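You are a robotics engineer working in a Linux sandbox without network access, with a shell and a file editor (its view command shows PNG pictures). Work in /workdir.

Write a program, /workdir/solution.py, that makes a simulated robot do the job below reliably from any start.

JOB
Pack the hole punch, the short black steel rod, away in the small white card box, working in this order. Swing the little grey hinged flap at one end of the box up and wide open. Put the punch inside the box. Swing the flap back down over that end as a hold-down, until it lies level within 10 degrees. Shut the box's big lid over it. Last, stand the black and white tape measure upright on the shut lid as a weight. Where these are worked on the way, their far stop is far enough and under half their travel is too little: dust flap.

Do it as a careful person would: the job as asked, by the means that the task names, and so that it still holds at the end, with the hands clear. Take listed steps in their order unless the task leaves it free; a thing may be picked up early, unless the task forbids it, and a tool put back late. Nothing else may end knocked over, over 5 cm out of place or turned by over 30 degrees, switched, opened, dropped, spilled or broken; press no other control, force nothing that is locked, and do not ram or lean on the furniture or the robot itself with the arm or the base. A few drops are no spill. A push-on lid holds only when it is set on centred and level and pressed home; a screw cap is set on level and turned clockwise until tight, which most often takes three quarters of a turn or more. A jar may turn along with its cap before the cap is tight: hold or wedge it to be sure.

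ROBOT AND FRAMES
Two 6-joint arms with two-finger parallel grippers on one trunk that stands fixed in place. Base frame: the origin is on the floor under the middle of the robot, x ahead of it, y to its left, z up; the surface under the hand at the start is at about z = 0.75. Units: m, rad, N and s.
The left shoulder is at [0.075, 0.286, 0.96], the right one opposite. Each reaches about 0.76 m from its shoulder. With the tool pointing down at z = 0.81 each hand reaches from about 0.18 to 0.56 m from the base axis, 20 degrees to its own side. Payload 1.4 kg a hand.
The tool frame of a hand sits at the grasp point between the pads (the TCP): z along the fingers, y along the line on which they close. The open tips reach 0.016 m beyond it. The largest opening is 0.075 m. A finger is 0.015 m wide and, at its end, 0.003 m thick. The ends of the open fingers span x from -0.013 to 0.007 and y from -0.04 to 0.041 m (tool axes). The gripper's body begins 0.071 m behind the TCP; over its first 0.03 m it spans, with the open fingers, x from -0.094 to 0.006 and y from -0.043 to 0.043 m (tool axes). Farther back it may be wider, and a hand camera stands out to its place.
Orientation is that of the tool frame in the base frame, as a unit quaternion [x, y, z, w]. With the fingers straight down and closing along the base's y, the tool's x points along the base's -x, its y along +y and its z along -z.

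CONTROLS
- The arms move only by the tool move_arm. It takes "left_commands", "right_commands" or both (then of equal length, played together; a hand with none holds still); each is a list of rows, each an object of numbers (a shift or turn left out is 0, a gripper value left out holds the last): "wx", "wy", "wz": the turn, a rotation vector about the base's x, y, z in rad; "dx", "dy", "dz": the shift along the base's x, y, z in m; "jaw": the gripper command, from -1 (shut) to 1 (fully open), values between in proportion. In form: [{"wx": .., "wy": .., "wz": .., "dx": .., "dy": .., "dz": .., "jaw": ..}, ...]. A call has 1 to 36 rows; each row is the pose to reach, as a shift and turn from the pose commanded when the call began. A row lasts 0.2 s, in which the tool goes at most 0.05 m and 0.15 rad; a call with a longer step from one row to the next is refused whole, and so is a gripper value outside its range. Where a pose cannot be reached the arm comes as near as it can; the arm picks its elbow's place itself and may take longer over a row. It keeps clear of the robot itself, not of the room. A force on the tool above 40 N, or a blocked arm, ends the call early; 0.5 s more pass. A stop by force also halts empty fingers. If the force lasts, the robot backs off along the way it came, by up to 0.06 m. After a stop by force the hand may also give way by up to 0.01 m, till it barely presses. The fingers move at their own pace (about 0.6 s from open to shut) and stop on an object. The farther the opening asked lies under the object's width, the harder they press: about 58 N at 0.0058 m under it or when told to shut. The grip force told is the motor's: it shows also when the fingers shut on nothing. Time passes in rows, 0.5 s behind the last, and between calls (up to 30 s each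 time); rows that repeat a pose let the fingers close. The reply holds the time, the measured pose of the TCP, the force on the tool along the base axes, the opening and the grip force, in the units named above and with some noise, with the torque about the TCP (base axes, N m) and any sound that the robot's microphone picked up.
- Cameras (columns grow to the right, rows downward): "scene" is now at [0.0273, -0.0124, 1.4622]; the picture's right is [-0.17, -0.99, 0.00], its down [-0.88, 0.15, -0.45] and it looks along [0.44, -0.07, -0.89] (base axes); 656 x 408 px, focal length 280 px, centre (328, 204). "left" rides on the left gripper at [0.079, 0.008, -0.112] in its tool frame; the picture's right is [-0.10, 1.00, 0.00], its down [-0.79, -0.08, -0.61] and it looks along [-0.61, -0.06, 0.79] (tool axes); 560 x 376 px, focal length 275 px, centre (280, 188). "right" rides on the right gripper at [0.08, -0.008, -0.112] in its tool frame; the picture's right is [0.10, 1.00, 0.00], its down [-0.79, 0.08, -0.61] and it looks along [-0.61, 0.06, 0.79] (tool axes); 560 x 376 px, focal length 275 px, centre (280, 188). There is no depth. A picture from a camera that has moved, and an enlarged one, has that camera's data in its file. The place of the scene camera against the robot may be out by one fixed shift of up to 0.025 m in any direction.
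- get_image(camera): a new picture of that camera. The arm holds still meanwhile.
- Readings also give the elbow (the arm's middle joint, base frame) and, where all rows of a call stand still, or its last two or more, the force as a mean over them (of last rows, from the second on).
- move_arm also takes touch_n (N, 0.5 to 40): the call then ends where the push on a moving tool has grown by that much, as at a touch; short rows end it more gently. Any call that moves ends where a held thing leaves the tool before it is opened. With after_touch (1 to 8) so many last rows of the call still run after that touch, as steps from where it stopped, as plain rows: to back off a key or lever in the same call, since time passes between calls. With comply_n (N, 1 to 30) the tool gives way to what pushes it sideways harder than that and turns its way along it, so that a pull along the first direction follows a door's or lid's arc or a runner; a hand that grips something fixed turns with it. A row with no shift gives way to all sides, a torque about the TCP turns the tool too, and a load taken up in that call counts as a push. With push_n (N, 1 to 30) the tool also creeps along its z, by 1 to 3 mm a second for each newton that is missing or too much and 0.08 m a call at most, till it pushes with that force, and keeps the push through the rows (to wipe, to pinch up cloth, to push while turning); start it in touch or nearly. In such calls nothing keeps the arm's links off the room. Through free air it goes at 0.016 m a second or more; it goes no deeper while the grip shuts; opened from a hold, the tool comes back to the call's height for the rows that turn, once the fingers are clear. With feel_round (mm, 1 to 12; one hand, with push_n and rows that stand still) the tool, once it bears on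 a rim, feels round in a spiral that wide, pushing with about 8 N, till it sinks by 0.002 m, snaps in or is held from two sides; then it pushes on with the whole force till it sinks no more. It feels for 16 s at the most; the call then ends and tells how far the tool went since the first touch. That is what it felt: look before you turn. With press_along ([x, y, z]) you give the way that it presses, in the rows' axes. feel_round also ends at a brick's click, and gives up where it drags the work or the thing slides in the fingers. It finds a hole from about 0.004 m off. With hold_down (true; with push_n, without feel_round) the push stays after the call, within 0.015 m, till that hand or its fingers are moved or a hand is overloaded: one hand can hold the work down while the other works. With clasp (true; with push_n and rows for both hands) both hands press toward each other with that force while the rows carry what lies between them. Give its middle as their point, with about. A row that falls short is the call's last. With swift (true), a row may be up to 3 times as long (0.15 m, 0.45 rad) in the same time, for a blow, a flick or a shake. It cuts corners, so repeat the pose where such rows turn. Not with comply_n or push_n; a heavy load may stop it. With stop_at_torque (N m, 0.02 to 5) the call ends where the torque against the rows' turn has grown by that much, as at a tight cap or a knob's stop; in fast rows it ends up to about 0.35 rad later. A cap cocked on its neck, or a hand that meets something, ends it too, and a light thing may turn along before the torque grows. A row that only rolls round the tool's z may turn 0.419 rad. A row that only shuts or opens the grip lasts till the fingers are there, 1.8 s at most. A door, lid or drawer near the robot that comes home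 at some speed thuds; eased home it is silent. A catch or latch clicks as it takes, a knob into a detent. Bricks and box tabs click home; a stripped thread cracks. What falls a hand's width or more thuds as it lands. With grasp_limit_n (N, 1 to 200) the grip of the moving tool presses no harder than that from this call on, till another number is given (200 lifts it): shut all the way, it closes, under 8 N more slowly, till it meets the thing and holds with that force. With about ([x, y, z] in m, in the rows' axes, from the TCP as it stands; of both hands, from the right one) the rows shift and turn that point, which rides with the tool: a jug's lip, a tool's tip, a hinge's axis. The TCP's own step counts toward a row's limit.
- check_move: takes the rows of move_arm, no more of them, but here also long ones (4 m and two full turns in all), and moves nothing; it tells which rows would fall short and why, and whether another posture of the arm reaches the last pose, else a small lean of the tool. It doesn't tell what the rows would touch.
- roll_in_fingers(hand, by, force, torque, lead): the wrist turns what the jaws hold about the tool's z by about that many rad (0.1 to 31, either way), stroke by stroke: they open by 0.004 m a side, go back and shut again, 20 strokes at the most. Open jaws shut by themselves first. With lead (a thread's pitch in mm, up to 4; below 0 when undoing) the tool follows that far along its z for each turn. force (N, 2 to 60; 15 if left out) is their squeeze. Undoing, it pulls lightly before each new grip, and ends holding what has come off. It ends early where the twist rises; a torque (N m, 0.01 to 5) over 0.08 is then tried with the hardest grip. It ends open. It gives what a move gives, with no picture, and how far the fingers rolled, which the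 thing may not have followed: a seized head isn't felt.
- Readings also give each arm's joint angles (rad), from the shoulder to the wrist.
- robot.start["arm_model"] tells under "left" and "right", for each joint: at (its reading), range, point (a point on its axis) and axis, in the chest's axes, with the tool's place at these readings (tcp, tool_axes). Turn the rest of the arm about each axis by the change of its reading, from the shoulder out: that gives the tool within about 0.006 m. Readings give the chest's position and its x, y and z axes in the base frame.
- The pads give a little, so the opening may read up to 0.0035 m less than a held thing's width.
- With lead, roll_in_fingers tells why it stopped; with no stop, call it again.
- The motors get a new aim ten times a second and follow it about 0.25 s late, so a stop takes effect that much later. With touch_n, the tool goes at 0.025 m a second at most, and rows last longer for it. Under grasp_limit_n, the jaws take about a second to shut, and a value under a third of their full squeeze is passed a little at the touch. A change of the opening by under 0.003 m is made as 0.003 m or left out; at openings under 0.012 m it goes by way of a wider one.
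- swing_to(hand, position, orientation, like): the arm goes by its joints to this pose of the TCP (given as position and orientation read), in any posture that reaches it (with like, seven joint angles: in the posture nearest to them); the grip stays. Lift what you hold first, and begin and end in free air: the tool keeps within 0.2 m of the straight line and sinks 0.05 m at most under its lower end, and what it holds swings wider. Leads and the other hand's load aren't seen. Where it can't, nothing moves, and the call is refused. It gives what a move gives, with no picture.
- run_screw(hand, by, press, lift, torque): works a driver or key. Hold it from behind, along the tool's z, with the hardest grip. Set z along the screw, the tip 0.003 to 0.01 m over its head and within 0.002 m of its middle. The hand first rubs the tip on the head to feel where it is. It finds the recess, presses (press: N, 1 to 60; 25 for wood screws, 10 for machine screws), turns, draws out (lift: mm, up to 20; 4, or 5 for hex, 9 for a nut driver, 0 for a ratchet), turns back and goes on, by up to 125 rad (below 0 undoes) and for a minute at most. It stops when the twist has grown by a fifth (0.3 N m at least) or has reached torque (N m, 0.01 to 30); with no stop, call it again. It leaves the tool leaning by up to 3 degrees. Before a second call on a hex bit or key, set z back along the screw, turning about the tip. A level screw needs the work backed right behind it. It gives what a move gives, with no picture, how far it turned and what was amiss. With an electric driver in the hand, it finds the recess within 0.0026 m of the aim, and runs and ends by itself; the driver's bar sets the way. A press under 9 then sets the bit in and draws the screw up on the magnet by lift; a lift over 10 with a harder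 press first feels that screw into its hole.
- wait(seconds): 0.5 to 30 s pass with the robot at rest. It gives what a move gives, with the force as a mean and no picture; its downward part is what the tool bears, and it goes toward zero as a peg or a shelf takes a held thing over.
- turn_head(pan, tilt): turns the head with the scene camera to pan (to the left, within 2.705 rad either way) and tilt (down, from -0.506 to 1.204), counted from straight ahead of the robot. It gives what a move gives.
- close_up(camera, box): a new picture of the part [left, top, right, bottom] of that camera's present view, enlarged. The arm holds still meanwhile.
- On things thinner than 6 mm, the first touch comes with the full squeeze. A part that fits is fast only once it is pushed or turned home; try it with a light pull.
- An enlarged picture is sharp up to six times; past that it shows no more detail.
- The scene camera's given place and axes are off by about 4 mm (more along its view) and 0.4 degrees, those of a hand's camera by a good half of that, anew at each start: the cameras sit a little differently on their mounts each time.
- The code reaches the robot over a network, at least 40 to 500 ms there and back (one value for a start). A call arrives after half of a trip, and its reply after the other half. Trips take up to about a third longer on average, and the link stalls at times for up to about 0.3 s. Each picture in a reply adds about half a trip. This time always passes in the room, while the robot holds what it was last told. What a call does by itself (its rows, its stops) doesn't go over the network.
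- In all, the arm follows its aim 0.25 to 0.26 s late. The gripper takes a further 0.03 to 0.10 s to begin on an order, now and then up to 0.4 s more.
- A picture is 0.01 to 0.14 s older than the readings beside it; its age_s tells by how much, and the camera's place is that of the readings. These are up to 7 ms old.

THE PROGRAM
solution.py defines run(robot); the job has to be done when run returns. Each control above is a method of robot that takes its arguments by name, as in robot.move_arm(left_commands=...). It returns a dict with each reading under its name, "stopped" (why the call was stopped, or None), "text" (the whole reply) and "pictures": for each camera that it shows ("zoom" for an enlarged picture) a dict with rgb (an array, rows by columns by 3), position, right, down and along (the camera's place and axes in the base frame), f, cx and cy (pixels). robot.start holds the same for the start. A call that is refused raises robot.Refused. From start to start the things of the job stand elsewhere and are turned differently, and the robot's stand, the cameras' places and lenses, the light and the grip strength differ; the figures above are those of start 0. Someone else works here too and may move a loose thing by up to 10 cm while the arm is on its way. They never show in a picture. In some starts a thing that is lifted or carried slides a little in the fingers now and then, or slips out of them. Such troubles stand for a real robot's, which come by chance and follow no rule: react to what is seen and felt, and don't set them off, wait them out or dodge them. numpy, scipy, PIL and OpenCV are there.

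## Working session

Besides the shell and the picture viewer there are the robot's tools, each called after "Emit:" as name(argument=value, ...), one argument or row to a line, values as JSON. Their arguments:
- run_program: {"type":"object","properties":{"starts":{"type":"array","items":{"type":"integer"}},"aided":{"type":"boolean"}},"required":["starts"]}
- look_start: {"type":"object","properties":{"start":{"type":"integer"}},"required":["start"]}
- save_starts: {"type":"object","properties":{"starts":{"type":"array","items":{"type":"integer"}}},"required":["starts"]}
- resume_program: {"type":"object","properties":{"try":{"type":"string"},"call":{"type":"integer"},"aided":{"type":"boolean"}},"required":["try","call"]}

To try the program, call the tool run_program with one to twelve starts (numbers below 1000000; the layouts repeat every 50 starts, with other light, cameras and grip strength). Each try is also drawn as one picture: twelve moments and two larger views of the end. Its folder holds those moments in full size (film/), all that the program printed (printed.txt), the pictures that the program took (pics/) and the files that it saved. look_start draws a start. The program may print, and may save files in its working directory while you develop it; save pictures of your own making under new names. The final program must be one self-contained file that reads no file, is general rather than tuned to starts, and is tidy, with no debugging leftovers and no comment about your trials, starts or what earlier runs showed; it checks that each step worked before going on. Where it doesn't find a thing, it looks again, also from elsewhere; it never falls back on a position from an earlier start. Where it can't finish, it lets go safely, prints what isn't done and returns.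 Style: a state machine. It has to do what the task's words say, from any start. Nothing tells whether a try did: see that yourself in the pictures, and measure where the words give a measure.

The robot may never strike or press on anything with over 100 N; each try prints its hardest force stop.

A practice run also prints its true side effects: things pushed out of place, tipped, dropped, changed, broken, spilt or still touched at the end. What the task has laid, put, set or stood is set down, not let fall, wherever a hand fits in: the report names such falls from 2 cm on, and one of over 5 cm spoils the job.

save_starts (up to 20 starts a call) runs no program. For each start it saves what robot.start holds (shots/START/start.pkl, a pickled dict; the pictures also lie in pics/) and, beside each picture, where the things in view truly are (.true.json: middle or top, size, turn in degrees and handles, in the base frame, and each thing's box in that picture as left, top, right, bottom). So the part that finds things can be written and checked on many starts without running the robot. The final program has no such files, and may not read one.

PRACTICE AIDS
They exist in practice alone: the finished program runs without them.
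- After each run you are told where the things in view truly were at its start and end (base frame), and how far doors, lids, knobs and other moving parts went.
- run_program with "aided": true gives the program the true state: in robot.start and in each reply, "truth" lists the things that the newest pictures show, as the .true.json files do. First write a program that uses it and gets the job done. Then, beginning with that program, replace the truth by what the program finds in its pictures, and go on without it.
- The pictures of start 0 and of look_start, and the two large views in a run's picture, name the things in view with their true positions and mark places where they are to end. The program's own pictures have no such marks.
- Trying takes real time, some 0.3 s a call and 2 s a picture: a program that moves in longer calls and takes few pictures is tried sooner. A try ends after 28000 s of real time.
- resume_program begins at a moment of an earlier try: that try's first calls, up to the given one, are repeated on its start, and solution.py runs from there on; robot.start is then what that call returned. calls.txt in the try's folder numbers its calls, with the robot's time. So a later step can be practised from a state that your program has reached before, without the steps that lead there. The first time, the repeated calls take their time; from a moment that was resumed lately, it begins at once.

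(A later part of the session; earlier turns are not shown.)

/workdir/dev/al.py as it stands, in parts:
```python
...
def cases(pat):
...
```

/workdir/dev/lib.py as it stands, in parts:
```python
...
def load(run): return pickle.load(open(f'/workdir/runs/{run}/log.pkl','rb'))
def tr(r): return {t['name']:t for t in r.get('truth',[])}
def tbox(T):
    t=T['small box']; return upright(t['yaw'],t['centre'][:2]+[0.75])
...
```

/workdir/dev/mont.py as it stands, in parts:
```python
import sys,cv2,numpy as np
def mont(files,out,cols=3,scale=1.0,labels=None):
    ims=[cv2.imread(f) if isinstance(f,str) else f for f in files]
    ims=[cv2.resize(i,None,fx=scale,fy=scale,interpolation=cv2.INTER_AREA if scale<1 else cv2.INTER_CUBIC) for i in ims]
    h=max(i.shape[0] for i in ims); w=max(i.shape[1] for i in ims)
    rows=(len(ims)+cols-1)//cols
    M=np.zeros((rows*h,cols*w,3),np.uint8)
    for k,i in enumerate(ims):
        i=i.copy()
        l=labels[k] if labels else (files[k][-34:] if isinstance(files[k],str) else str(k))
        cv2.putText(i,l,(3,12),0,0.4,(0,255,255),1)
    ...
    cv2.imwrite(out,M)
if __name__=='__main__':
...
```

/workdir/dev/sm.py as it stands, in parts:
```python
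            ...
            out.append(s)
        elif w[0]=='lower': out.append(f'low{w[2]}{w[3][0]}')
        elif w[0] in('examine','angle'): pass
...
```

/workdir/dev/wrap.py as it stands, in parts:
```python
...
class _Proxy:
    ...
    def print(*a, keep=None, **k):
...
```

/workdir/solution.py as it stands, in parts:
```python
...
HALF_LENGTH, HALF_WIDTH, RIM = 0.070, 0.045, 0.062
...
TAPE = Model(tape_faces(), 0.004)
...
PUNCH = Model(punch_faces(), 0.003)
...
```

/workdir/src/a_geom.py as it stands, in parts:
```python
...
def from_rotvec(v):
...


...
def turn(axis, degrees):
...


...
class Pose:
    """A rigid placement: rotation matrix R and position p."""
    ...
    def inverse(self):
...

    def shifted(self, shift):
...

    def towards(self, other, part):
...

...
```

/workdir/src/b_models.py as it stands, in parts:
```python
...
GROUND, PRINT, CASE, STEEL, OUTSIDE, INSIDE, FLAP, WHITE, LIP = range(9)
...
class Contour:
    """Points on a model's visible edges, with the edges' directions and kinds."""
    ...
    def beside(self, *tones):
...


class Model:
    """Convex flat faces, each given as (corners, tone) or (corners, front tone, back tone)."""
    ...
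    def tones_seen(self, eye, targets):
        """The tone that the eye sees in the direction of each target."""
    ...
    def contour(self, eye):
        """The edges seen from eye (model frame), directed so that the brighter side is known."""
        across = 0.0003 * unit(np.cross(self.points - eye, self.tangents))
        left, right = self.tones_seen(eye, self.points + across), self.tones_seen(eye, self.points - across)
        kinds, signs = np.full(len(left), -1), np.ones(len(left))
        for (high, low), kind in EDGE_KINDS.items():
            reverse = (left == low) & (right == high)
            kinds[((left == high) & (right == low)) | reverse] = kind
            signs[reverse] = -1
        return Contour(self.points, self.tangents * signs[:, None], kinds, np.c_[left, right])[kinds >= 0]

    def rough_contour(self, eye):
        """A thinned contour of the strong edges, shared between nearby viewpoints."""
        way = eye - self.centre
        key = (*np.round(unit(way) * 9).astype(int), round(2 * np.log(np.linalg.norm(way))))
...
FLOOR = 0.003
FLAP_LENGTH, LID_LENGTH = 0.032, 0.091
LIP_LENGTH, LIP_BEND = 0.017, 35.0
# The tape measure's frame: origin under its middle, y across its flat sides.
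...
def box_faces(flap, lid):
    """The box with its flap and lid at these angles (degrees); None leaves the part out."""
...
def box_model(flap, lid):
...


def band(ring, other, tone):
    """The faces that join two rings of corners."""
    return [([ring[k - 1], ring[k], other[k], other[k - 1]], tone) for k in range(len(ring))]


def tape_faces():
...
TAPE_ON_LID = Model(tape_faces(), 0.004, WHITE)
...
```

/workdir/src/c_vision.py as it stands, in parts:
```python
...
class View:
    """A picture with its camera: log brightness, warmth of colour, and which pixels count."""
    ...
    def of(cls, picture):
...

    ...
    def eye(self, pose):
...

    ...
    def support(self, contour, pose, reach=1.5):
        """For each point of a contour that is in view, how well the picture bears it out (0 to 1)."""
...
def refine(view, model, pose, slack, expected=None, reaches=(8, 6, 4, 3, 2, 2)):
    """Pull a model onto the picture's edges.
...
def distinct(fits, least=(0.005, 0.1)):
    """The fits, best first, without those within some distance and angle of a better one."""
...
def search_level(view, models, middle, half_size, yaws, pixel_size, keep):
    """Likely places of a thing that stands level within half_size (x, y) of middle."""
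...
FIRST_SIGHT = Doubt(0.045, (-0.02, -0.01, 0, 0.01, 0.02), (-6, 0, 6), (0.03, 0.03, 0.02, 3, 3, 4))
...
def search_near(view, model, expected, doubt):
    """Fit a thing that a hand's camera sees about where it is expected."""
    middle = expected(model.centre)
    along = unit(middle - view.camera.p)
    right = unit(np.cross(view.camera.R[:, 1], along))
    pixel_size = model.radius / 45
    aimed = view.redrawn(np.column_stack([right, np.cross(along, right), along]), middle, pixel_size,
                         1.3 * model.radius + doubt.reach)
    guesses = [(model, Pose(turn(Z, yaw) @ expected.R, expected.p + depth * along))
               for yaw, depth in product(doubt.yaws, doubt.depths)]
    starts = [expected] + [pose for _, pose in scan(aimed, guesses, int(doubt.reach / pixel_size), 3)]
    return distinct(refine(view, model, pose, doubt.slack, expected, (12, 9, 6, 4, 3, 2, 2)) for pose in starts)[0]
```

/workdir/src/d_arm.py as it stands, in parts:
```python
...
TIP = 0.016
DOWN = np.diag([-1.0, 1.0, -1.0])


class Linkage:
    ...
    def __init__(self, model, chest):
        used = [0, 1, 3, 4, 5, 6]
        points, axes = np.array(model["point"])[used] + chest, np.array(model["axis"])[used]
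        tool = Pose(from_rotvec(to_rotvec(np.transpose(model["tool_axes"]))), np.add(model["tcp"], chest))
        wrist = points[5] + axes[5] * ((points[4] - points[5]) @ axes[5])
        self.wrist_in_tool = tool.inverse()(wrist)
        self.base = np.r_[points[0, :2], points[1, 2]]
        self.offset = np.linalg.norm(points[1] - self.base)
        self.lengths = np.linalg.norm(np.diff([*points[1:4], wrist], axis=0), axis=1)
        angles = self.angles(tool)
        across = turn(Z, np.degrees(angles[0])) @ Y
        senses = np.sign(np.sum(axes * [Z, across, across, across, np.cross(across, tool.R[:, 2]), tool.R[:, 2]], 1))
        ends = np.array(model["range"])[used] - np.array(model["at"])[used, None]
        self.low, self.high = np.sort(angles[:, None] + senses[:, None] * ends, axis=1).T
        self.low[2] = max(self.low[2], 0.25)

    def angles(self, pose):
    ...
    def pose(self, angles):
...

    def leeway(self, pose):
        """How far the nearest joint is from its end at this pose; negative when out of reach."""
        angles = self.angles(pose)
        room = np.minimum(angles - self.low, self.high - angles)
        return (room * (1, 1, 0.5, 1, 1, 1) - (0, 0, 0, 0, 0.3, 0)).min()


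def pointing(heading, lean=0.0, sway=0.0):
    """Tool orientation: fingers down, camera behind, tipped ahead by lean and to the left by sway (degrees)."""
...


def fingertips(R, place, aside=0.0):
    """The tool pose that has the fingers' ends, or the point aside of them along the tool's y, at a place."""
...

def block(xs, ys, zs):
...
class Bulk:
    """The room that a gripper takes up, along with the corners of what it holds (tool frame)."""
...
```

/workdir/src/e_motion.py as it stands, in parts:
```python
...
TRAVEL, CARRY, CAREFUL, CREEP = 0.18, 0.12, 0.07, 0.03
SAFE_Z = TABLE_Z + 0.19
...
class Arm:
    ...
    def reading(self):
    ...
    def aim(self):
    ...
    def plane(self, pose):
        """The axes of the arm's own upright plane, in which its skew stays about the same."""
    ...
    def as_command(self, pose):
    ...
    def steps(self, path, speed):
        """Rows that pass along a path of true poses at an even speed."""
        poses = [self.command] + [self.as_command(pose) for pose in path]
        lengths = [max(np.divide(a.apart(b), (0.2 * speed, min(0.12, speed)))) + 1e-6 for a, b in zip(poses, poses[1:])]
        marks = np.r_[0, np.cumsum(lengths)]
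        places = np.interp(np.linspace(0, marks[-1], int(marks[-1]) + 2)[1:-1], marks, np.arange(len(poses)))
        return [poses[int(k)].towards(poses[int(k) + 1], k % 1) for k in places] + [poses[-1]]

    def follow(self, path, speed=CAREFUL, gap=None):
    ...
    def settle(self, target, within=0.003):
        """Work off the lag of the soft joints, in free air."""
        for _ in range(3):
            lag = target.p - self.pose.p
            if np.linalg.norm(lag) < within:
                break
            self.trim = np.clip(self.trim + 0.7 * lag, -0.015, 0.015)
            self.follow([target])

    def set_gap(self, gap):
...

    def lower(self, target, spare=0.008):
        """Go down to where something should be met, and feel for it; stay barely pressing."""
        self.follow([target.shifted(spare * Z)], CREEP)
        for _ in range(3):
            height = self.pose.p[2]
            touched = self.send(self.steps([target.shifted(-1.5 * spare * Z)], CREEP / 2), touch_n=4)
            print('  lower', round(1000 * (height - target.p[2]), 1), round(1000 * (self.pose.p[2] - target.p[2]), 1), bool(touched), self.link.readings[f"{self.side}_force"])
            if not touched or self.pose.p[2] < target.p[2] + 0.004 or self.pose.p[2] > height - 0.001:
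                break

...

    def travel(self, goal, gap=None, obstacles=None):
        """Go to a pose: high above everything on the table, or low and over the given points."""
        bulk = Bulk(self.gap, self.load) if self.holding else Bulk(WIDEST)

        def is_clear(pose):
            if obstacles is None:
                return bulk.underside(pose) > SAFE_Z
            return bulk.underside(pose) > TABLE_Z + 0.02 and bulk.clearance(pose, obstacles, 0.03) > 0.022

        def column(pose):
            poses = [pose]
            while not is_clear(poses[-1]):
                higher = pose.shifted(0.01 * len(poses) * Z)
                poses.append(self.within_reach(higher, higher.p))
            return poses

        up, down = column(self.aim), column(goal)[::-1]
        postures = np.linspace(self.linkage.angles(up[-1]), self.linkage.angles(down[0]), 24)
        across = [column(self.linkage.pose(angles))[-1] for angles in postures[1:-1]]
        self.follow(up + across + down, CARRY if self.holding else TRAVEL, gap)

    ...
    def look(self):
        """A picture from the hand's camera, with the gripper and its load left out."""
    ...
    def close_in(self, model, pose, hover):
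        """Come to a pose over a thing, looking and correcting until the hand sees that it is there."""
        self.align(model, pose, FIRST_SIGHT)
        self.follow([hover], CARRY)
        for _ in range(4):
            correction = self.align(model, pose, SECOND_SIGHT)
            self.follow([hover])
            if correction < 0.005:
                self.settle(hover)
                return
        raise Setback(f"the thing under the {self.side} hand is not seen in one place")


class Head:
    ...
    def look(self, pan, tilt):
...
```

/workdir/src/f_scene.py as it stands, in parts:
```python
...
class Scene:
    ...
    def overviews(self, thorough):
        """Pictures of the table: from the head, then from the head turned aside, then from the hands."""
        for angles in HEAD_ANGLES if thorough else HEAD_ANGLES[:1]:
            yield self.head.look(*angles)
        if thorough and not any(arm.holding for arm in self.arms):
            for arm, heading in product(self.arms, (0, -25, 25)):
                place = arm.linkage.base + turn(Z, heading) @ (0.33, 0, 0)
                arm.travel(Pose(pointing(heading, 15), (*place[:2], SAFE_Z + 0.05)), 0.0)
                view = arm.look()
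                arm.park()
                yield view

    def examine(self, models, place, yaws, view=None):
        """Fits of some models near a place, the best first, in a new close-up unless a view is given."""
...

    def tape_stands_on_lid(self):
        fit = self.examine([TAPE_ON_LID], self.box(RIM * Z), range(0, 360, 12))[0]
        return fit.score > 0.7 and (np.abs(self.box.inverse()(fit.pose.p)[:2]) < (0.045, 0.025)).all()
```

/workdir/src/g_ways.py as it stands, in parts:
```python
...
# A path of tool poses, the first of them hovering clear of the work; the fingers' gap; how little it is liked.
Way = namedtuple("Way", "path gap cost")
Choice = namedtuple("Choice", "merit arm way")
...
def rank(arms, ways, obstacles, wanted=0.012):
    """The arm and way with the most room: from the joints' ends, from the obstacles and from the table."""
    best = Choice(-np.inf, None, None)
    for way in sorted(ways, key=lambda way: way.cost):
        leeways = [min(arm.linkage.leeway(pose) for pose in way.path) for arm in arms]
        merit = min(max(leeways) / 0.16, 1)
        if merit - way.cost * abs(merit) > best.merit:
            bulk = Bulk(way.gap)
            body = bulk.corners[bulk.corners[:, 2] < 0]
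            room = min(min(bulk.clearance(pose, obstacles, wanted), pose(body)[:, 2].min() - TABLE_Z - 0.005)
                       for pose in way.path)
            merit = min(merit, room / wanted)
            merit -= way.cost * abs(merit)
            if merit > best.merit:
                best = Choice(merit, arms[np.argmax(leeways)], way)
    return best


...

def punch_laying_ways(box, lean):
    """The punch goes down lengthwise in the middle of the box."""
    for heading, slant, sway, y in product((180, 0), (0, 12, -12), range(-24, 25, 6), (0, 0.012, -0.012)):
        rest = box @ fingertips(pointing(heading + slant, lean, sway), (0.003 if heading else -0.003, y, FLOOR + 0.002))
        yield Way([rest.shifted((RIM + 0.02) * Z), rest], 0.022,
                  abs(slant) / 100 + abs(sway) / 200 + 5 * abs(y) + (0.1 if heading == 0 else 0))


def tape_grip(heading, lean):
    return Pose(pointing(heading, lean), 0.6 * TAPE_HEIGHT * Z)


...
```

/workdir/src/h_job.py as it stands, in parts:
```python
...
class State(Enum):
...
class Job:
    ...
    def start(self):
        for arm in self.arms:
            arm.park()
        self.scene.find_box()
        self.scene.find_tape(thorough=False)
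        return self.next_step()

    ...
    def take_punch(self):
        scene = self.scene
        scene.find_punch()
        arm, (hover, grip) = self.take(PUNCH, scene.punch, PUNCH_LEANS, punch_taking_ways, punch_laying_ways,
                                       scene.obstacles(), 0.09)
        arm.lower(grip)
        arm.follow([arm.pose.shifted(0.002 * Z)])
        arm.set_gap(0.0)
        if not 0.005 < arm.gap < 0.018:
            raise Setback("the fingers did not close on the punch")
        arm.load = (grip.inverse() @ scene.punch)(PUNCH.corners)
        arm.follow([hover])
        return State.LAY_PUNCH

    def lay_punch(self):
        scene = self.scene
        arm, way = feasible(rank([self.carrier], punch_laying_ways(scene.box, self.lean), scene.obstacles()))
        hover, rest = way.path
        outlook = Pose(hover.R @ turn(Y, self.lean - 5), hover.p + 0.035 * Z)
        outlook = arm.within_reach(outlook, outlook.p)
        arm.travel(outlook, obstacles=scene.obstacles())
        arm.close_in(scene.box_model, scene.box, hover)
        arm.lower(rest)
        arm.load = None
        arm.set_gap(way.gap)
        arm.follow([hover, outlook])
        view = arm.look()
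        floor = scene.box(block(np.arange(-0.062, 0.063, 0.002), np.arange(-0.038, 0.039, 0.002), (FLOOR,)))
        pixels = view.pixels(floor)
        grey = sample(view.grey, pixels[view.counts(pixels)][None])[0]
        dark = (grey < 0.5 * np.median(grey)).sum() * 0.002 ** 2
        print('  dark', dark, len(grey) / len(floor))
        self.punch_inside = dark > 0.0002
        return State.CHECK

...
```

View /workdir/dev/m1.png

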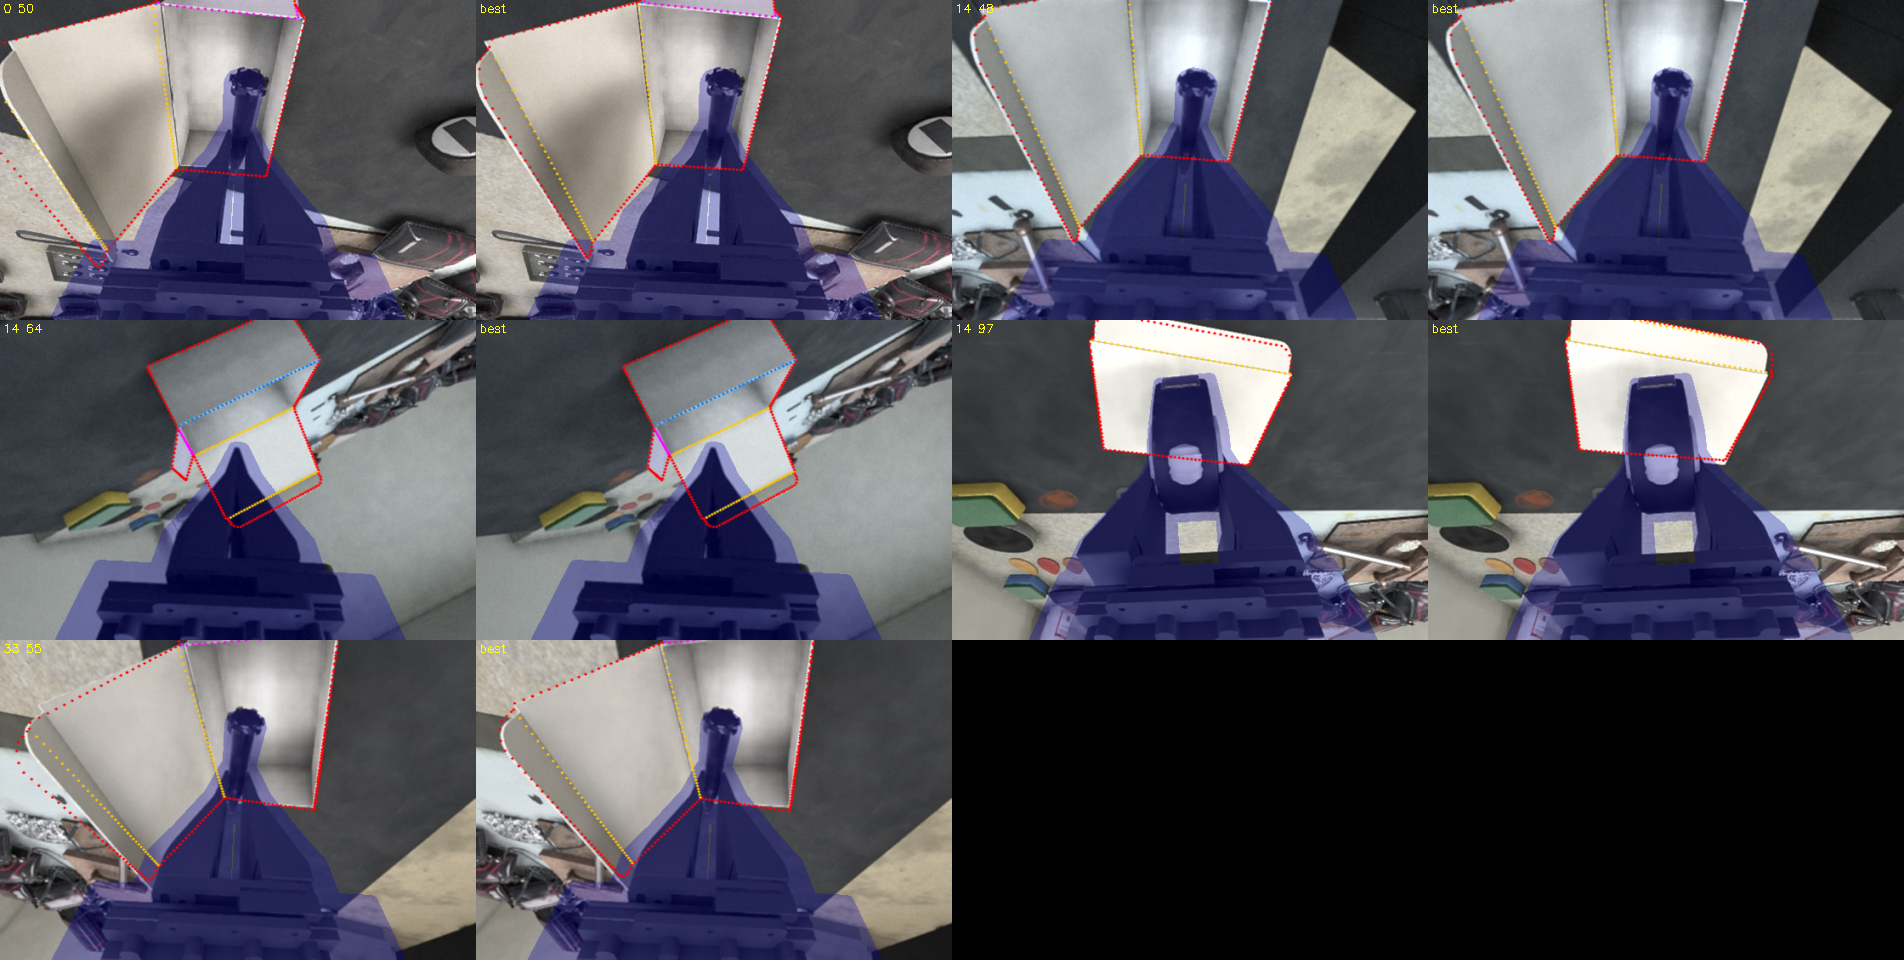

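```bash
cd /workdir && python3 - <<'E'
p='src/c_vision.py'; s=open(p).read()
a=s.index('    return distinct(refine(view, model, pose, doubt.slack')
s=s[:a]+'''    reaches = (16, 12, 9, 6, 4, 3, 2, 2)
    best = distinct(refine(view, model, pose, doubt.slack, expected, reaches) for pose in starts)[0]
    for nudge in np.random.default_rng(0).normal(size=(24, 6)):
        spin, pivot = from_rotvec(0.01 * doubt.slack[3] * nudge[3:]), best.pose(model.centre)
        start = Pose(spin @ best.pose.R, pivot + spin @ (best.pose.p - pivot) + 0.004 * nudge[:3])
        best = distinct([best, refine(view, model, start, doubt.slack, expected, reaches)])[0]
    return best

'''
open(p,'w').write(s)
E
cat > dev/t6.py <<'E'
import lib
from lib import *
from al import cases
V=[]
for run,i,state,v,m,exp,first,old in cases('010'):
    if m in(PUNCH,TAPE) or state not in('LAY_PUNCH','STAND_TAPE','SHUT_LID','RAISE_FLAP') or not(first or state=='STAND_TAPE'): continue
    V.append((v,search_near(v,m,exp,FIRST_SIGHT).pose if state!='STAND_TAPE' else old,0 if state=='STAND_TAPE' else 110,(0.02,0.02,0.02,2,2,3)))
for run in ['010_start14','010_start0','010_start33','008_start34']:
    L=load(run); seen=set()
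    for i,(n,kw,r) in enumerate(L):
        T=tr(r)
        if n!='close_up' or 'small box' not in T or 'box lid' not in T: continue
        v=View.of(list(r['pictures'].values())[0]); box=tbox(T); lid=T['box lid']['now']
        key=(round(lid),round(v.f/400))
        if key in seen: continue
        m=box_model(None,lid)
        c=search_level(v,[m],box.p,(0.03,0.03),[box.yaw],m.radius/45,2)
        f=distinct(refine(v,m,p,(0.04,0.04,0.02,0.3,0.3,20),None,(20,12,8,6,4,3,2,2)) for m,p in c)[0]
        if f.seen>0.8 and f.score>0.6: V.append((v,f.pose,lid,(0.01,0.01,0.01,0.4,0.4,3))); seen.add(key)
print(len(V))
def cost(x):
    lib.LID_LENGTH,lib.LIP_LENGTH,lib.LIP_BEND=x[0]/1000,x[1]/1000,x[2]*4
    lib.lid_frame=lambda d: Pose(turn(X,-d),(0,0.045+x[3]/1000,RIM+x[4]/1000))
    s=0; M={}
    for v,p,lid,sl in V:
        m=M.setdefault(lid,None) or Model(box_faces(None,lid),0.004); M[lid]=m
        f=refine(v,m,p,sl,None,(7,4,3,2)); c=m.contour(v.eye(f.pose)); s+=sum(v.support(c,f.pose,r).mean() for r in(0,1.5))/2
    return -s/len(V)
from scipy.optimize import minimize
print(cost([91,17,35/4,0,0]))
for x0 in ([89,19,33/4,0,0.5],[90,20,35/4,0,1]):
    r=minimize(cost,x0,method='Nelder-Mead',options=dict(initial_simplex=np.vstack([x0,x0+np.eye(5)]),maxfev=160)); print(r.x*[1,1,4,1,1],r.fun)
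E
python3 dev/t6.py
```

```text
24
-0.82005686
[90.2447 19.8339 33.4478  0.5309 -1.4597] -0.8893616199493408
[90.6292 20.069  35.7057  0.2799 -0.3548] -0.8880136609077454
```

```bash
cd /workdir && python3 - <<'E'
p='src/b_models.py'; s=open(p).read()
s=s.replace("FLAP_LENGTH, LID_LENGTH = 0.032, 0.091","FLAP_LENGTH, LID_LENGTH = 0.032, 0.0903").replace("LIP_LENGTH, LIP_BEND = 0.017, 35.0","LIP_LENGTH, LIP_BEND = 0.020, 35.5")
s=s.replace('''            signs[reverse] = -1
        return Contour(self.points, self.tangents * signs[:, None], kinds, np.c_[left, right])[kinds >= 0]
''','''            signs[reverse] = -1
        edges = np.flatnonzero(kinds >= 0)
        for side, tones in ((4, left), (-4, right)):
            edges = edges[self.tones_seen(eye, self.points[edges] + side * across[edges]) == tones[edges]]
        return Contour(self.points, self.tangents * signs[:, None], kinds, np.c_[left, right])[edges]
''').replace('''"""The edges seen from eye (model frame), directed so that the brighter side is known."""''','''"""The edges seen from eye (model frame), less those of slivers, directed by their brighter side."""''')
open(p,'w').write(s)
p='src/d_arm.py'; s=open(p).read()
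s=s.replace("        self.low[2] = max(self.low[2], 0.25)\n","        self.low[2] = max(self.low[2], 0.42)  # A nearly straight arm is far from where it is read.\n")
open(p,'w').write(s)
p='src/e_motion.py'; s=open(p).read()
a=s.index('    def lower'); b=s.index('    def travel')
s=s[:a]+'''    def lower(self, target):
        """Go down step by step to where something should be met, till the soft arm lags; then ease off."""
        least = np.inf
        for height in np.arange(0.012, -0.03, -0.004):
            self.follow([target.shifted(height * Z)], CREEP)
            lag = self.reading.p[2] - self.command.p[2]
            least = min(least, lag)
            print('  lower', round(1000 * height), round(1000 * (self.pose.p[2] - target.p[2]), 1), round(1000 * lag, 1), self.link.readings[f"{self.side}_force"][2])
            if lag > least + 0.009:
                break
        self.trim[2] = 0
        self.follow([Pose(target.R, (*target.p[:2], self.pose.p[2]))])

    def within_reach(self, pose, pivot=None, margin=0.1):
        """The pose, tipped outwards about a point (else its TCP) as far as the wrist needs."""
        pivot = pose.p if pivot is None else pivot
        across, options = self.plane(pose) @ Y, []
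        for lean in range(0, 62, 2):
            tip = turn(across, -lean)
            options.append(Pose(tip @ pose.R, pivot + tip @ (pose.p - pivot)))
            if self.linkage.leeway(options[-1], BENDS) > margin:
                break
        return max(options, key=lambda option: self.linkage.leeway(option, BENDS))

'''+s[b:]
s=s.replace('''                higher = pose.shifted(0.01 * len(poses) * Z)
                poses.append(self.within_reach(higher, higher.p))
''','''                poses.append(self.within_reach(pose.shifted(0.01 * len(poses) * Z)))
''')
s=s.replace("[self.as_command(pose) for pose in path]","[self.within_reach(self.as_command(pose), margin=-0.02) for pose in path]")
s=s.replace("-0.015, 0.015)","-0.025, 0.025)")
s=s.replace('''        self.follow([hover], CARRY)
''','''        self.follow([self.aim.towards(hover, part) for part in (0.25, 0.5, 0.75, 1)], CARRY)
''')
open(p,'w').write(s)
p='src/d_arm.py'; s=open(p).read()
s=s.replace("DOWN = np.diag([-1.0, 1.0, -1.0])\n","DOWN = np.diag([-1.0, 1.0, -1.0])\nBENDS = slice(1, 4)\n")
s=s.replace("def leeway(self, pose):","def leeway(self, pose, joints=slice(None)):").replace("- (0, 0, 0, 0, 0.3, 0)).min()","- (0, 0.03, 0, 0.03, 0.3, 0.05))[joints].min()")
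open(p,'w').write(s)
p='src/g_ways.py'; s=open(p).read()
s=s.replace('Way = namedtuple("Way", "path gap cost")','Way = namedtuple("Way", "path gap cost load", defaults=[()])').replace("Bulk(way.gap)","Bulk(way.gap, *way.load)")
a=s.index('def punch_laying_ways'); b=s.index('def tape_grip')
s=s[:a]+'''def punch_laying_ways(box, lean):
    """The punch goes down about lengthwise in the middle of the box."""
    load = fingertips(pointing(0, lean), -0.003 * Z).inverse()(block((-0.05, 0.05), (-0.007, 0.007), (-0.005, 0.005)))
    for heading, slant, sway, y in product((180, 0), range(-30, 31, 10), range(-30, 31, 6), (0, 0.012, -0.012)):
        rest = box @ fingertips(pointing(heading + slant, lean, sway), (0.003 if heading else -0.003, y, FLOOR + 0.003))
        yield Way([rest.shifted(up * Z) for up in (RIM + 0.02, RIM - 0.008, 0)], 0.022,
                  abs(slant) / 120 + abs(sway) / 200 + 5 * abs(y) + (0.1 if heading == 0 else 0), [load])


'''+s[b:]
open(p,'w').write(s)
p='src/h_job.py'; s=open(p).read()
s=s.replace('''        hover, rest = way.path
        outlook = Pose(hover.R @ turn(Y, self.lean - 5), hover.p + 0.035 * Z)
        outlook = arm.within_reach(outlook, outlook.p)
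''','''        hover, _, rest = way.path
        outlook = arm.within_reach(Pose(hover.R @ turn(Y, self.lean - 5), hover.p + 0.035 * Z))
''').replace('''        arm.follow([arm.pose.shifted(0.002 * Z)])
''','').replace('''        arm.look()
        return State.STAND_TAPE''','''        arm.follow([grip.shifted(0.03 * Z)])
        arm.settle(grip.shifted(0.03 * Z), 0.008)
        return State.STAND_TAPE''').replace('''        for arm in self.arms:
            arm.load = None
''','''        for arm in self.arms:
            arm.load = None
            if arm.aim.p[2] < SAFE_Z:
                arm.set_gap(arm.gap + 0.015)
''')
open(p,'w').write(s)
p='src/f_scene.py'; s=open(p).read()
a=s.index('    def tape_stands_on_lid')
s=s[:a]+'''    def tape_stands_on_lid(self):
        fit = self.examine([TAPE_ON_LID], self.box(RIM * Z), range(0, 360, 12))[0]
        place = self.box.inverse() @ fit.pose
        both = Model(moved(tape_faces(), place) + box_faces(None, 0), 0.004)
        support = fit.view.support(both.contour(fit.view.eye(self.box)).beside(CASE), self.box, 2.5)
        print('  onlid', support.mean().round(2), place.p.round(3))
        return support.mean() > 0.7 and (np.abs(place.p[:2]) < (0.045, 0.025)).all()

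'''
open(p,'w').write(s)
p='src/b_models.py'; s=open(p).read()
s=s.replace('def band(ring','''def moved(faces, pose):
    return [(pose(corners), *tones) for corners, *tones in faces]


def band(ring''')
open(p,'w').write(s)
E
sed -i "s/elif w\[0\]=='lower': out.append(f'low{w\[2\]}{w\[3\]\[0\]}')/elif w[0]=='lower':\n            if out[-1].startswith('low'): out.pop()\n            out.append(f'low{w[2]}\/{w[4]}N')/" dev/sm.py
python3 dev/t7.py | awk '{print}' | grep -E "^(0|3|4|8|13|16|25|27|28|33|35) "; dev/build.sh
```

```text
0 [ 0.424 -0.009] -162 l 0.78/0.00 l 0.98/0.02 l 1.00/0.00 r 0.83/0.16 | 20 r 1.00/0.00 r 0.67/0.00 | 20 l 1.00/0.00 l 1.00/0.00 1.4
3 [0.481 0.028] -94 l 0.78/0.00 r 0.94/0.06 r 1.00/0.00 l 0.67/0.33 | 20 l 0.50/0.42 l 0.60/0.10 | 20 l 1.00/0.00 l 1.00/0.00 1.5
4 [0.496 0.069] -86 l 0.78/0.00 r 0.94/0.06 r 1.00/0.00 l 0.70/0.30 | 20 r 1.00/0.00 r 0.01/0.23 | 20 l 1.00/0.00 l 1.00/0.00 1.1
8 [0.448 0.088] -120 l 0.78/0.00 l 0.98/0.02 l 1.00/0.00 r 0.82/0.18 | 20 l 0.50/0.42 l 0.67/0.00 | 10 l 1.00/0.00 l 1.00/0.00 1.7
13 [0.483 0.005] -90 l 0.78/0.00 r 0.98/0.02 r 1.00/0.00 l 0.64/0.37 | 20 r 1.00/0.00 r 0.59/0.00 | 30 l 1.00/0.00 l 1.00/0.00 1.0
16 [0.473 0.091] -83 l 0.78/0.00 r 0.94/0.06 r 1.00/0.00 l 0.77/0.23 | 20 l 0.50/0.42 l 0.60/0.10 | 10 l 1.00/0.00 l 0.99/0.01 1.5
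25 [ 0.463 -0.017] -130 l 0.78/0.00 l 0.98/0.02 l 1.00/0.00 r 0.83/0.16 | 20 r 1.00/0.00 r 0.67/0.00 | 20 l 1.00/0.00 l 0.97/0.03 1.1
27 [0.417 0.138] -93 l 0.78/0.00 l 0.98/0.02 r 1.00/0.00 l 0.90/0.10 | 20 r 1.00/0.00 r 0.35/0.20 | 10 l 1.00/0.00 l 1.00/0.00 1.4
28 [ 0.441 -0.041] -108 l 0.78/0.00 r 0.98/0.02 r 1.00/0.00 r 0.83/0.16 | 20 r 1.00/0.00 r 0.67/0.00 | 20 l 1.00/0.00 l 0.98/0.02 1.1
33 [ 0.523 -0.027] -78 l 0.78/0.00 r 0.98/0.02 r 1.00/0.00 r 0.55/0.45 | 20 r 1.00/0.00 r 0.49/0.20 | 40 l 1.00/0.00 l 1.00/0.00 1.1
35 [0.475 0.075] -93 l 0.78/0.00 r 0.86/0.14 r 1.00/0.00 l 0.71/0.23 | 20 l 0.50/0.42 l 0.60/0.10 | 10 l 1.00/0.00 l 0.98/0.00 1.5
```

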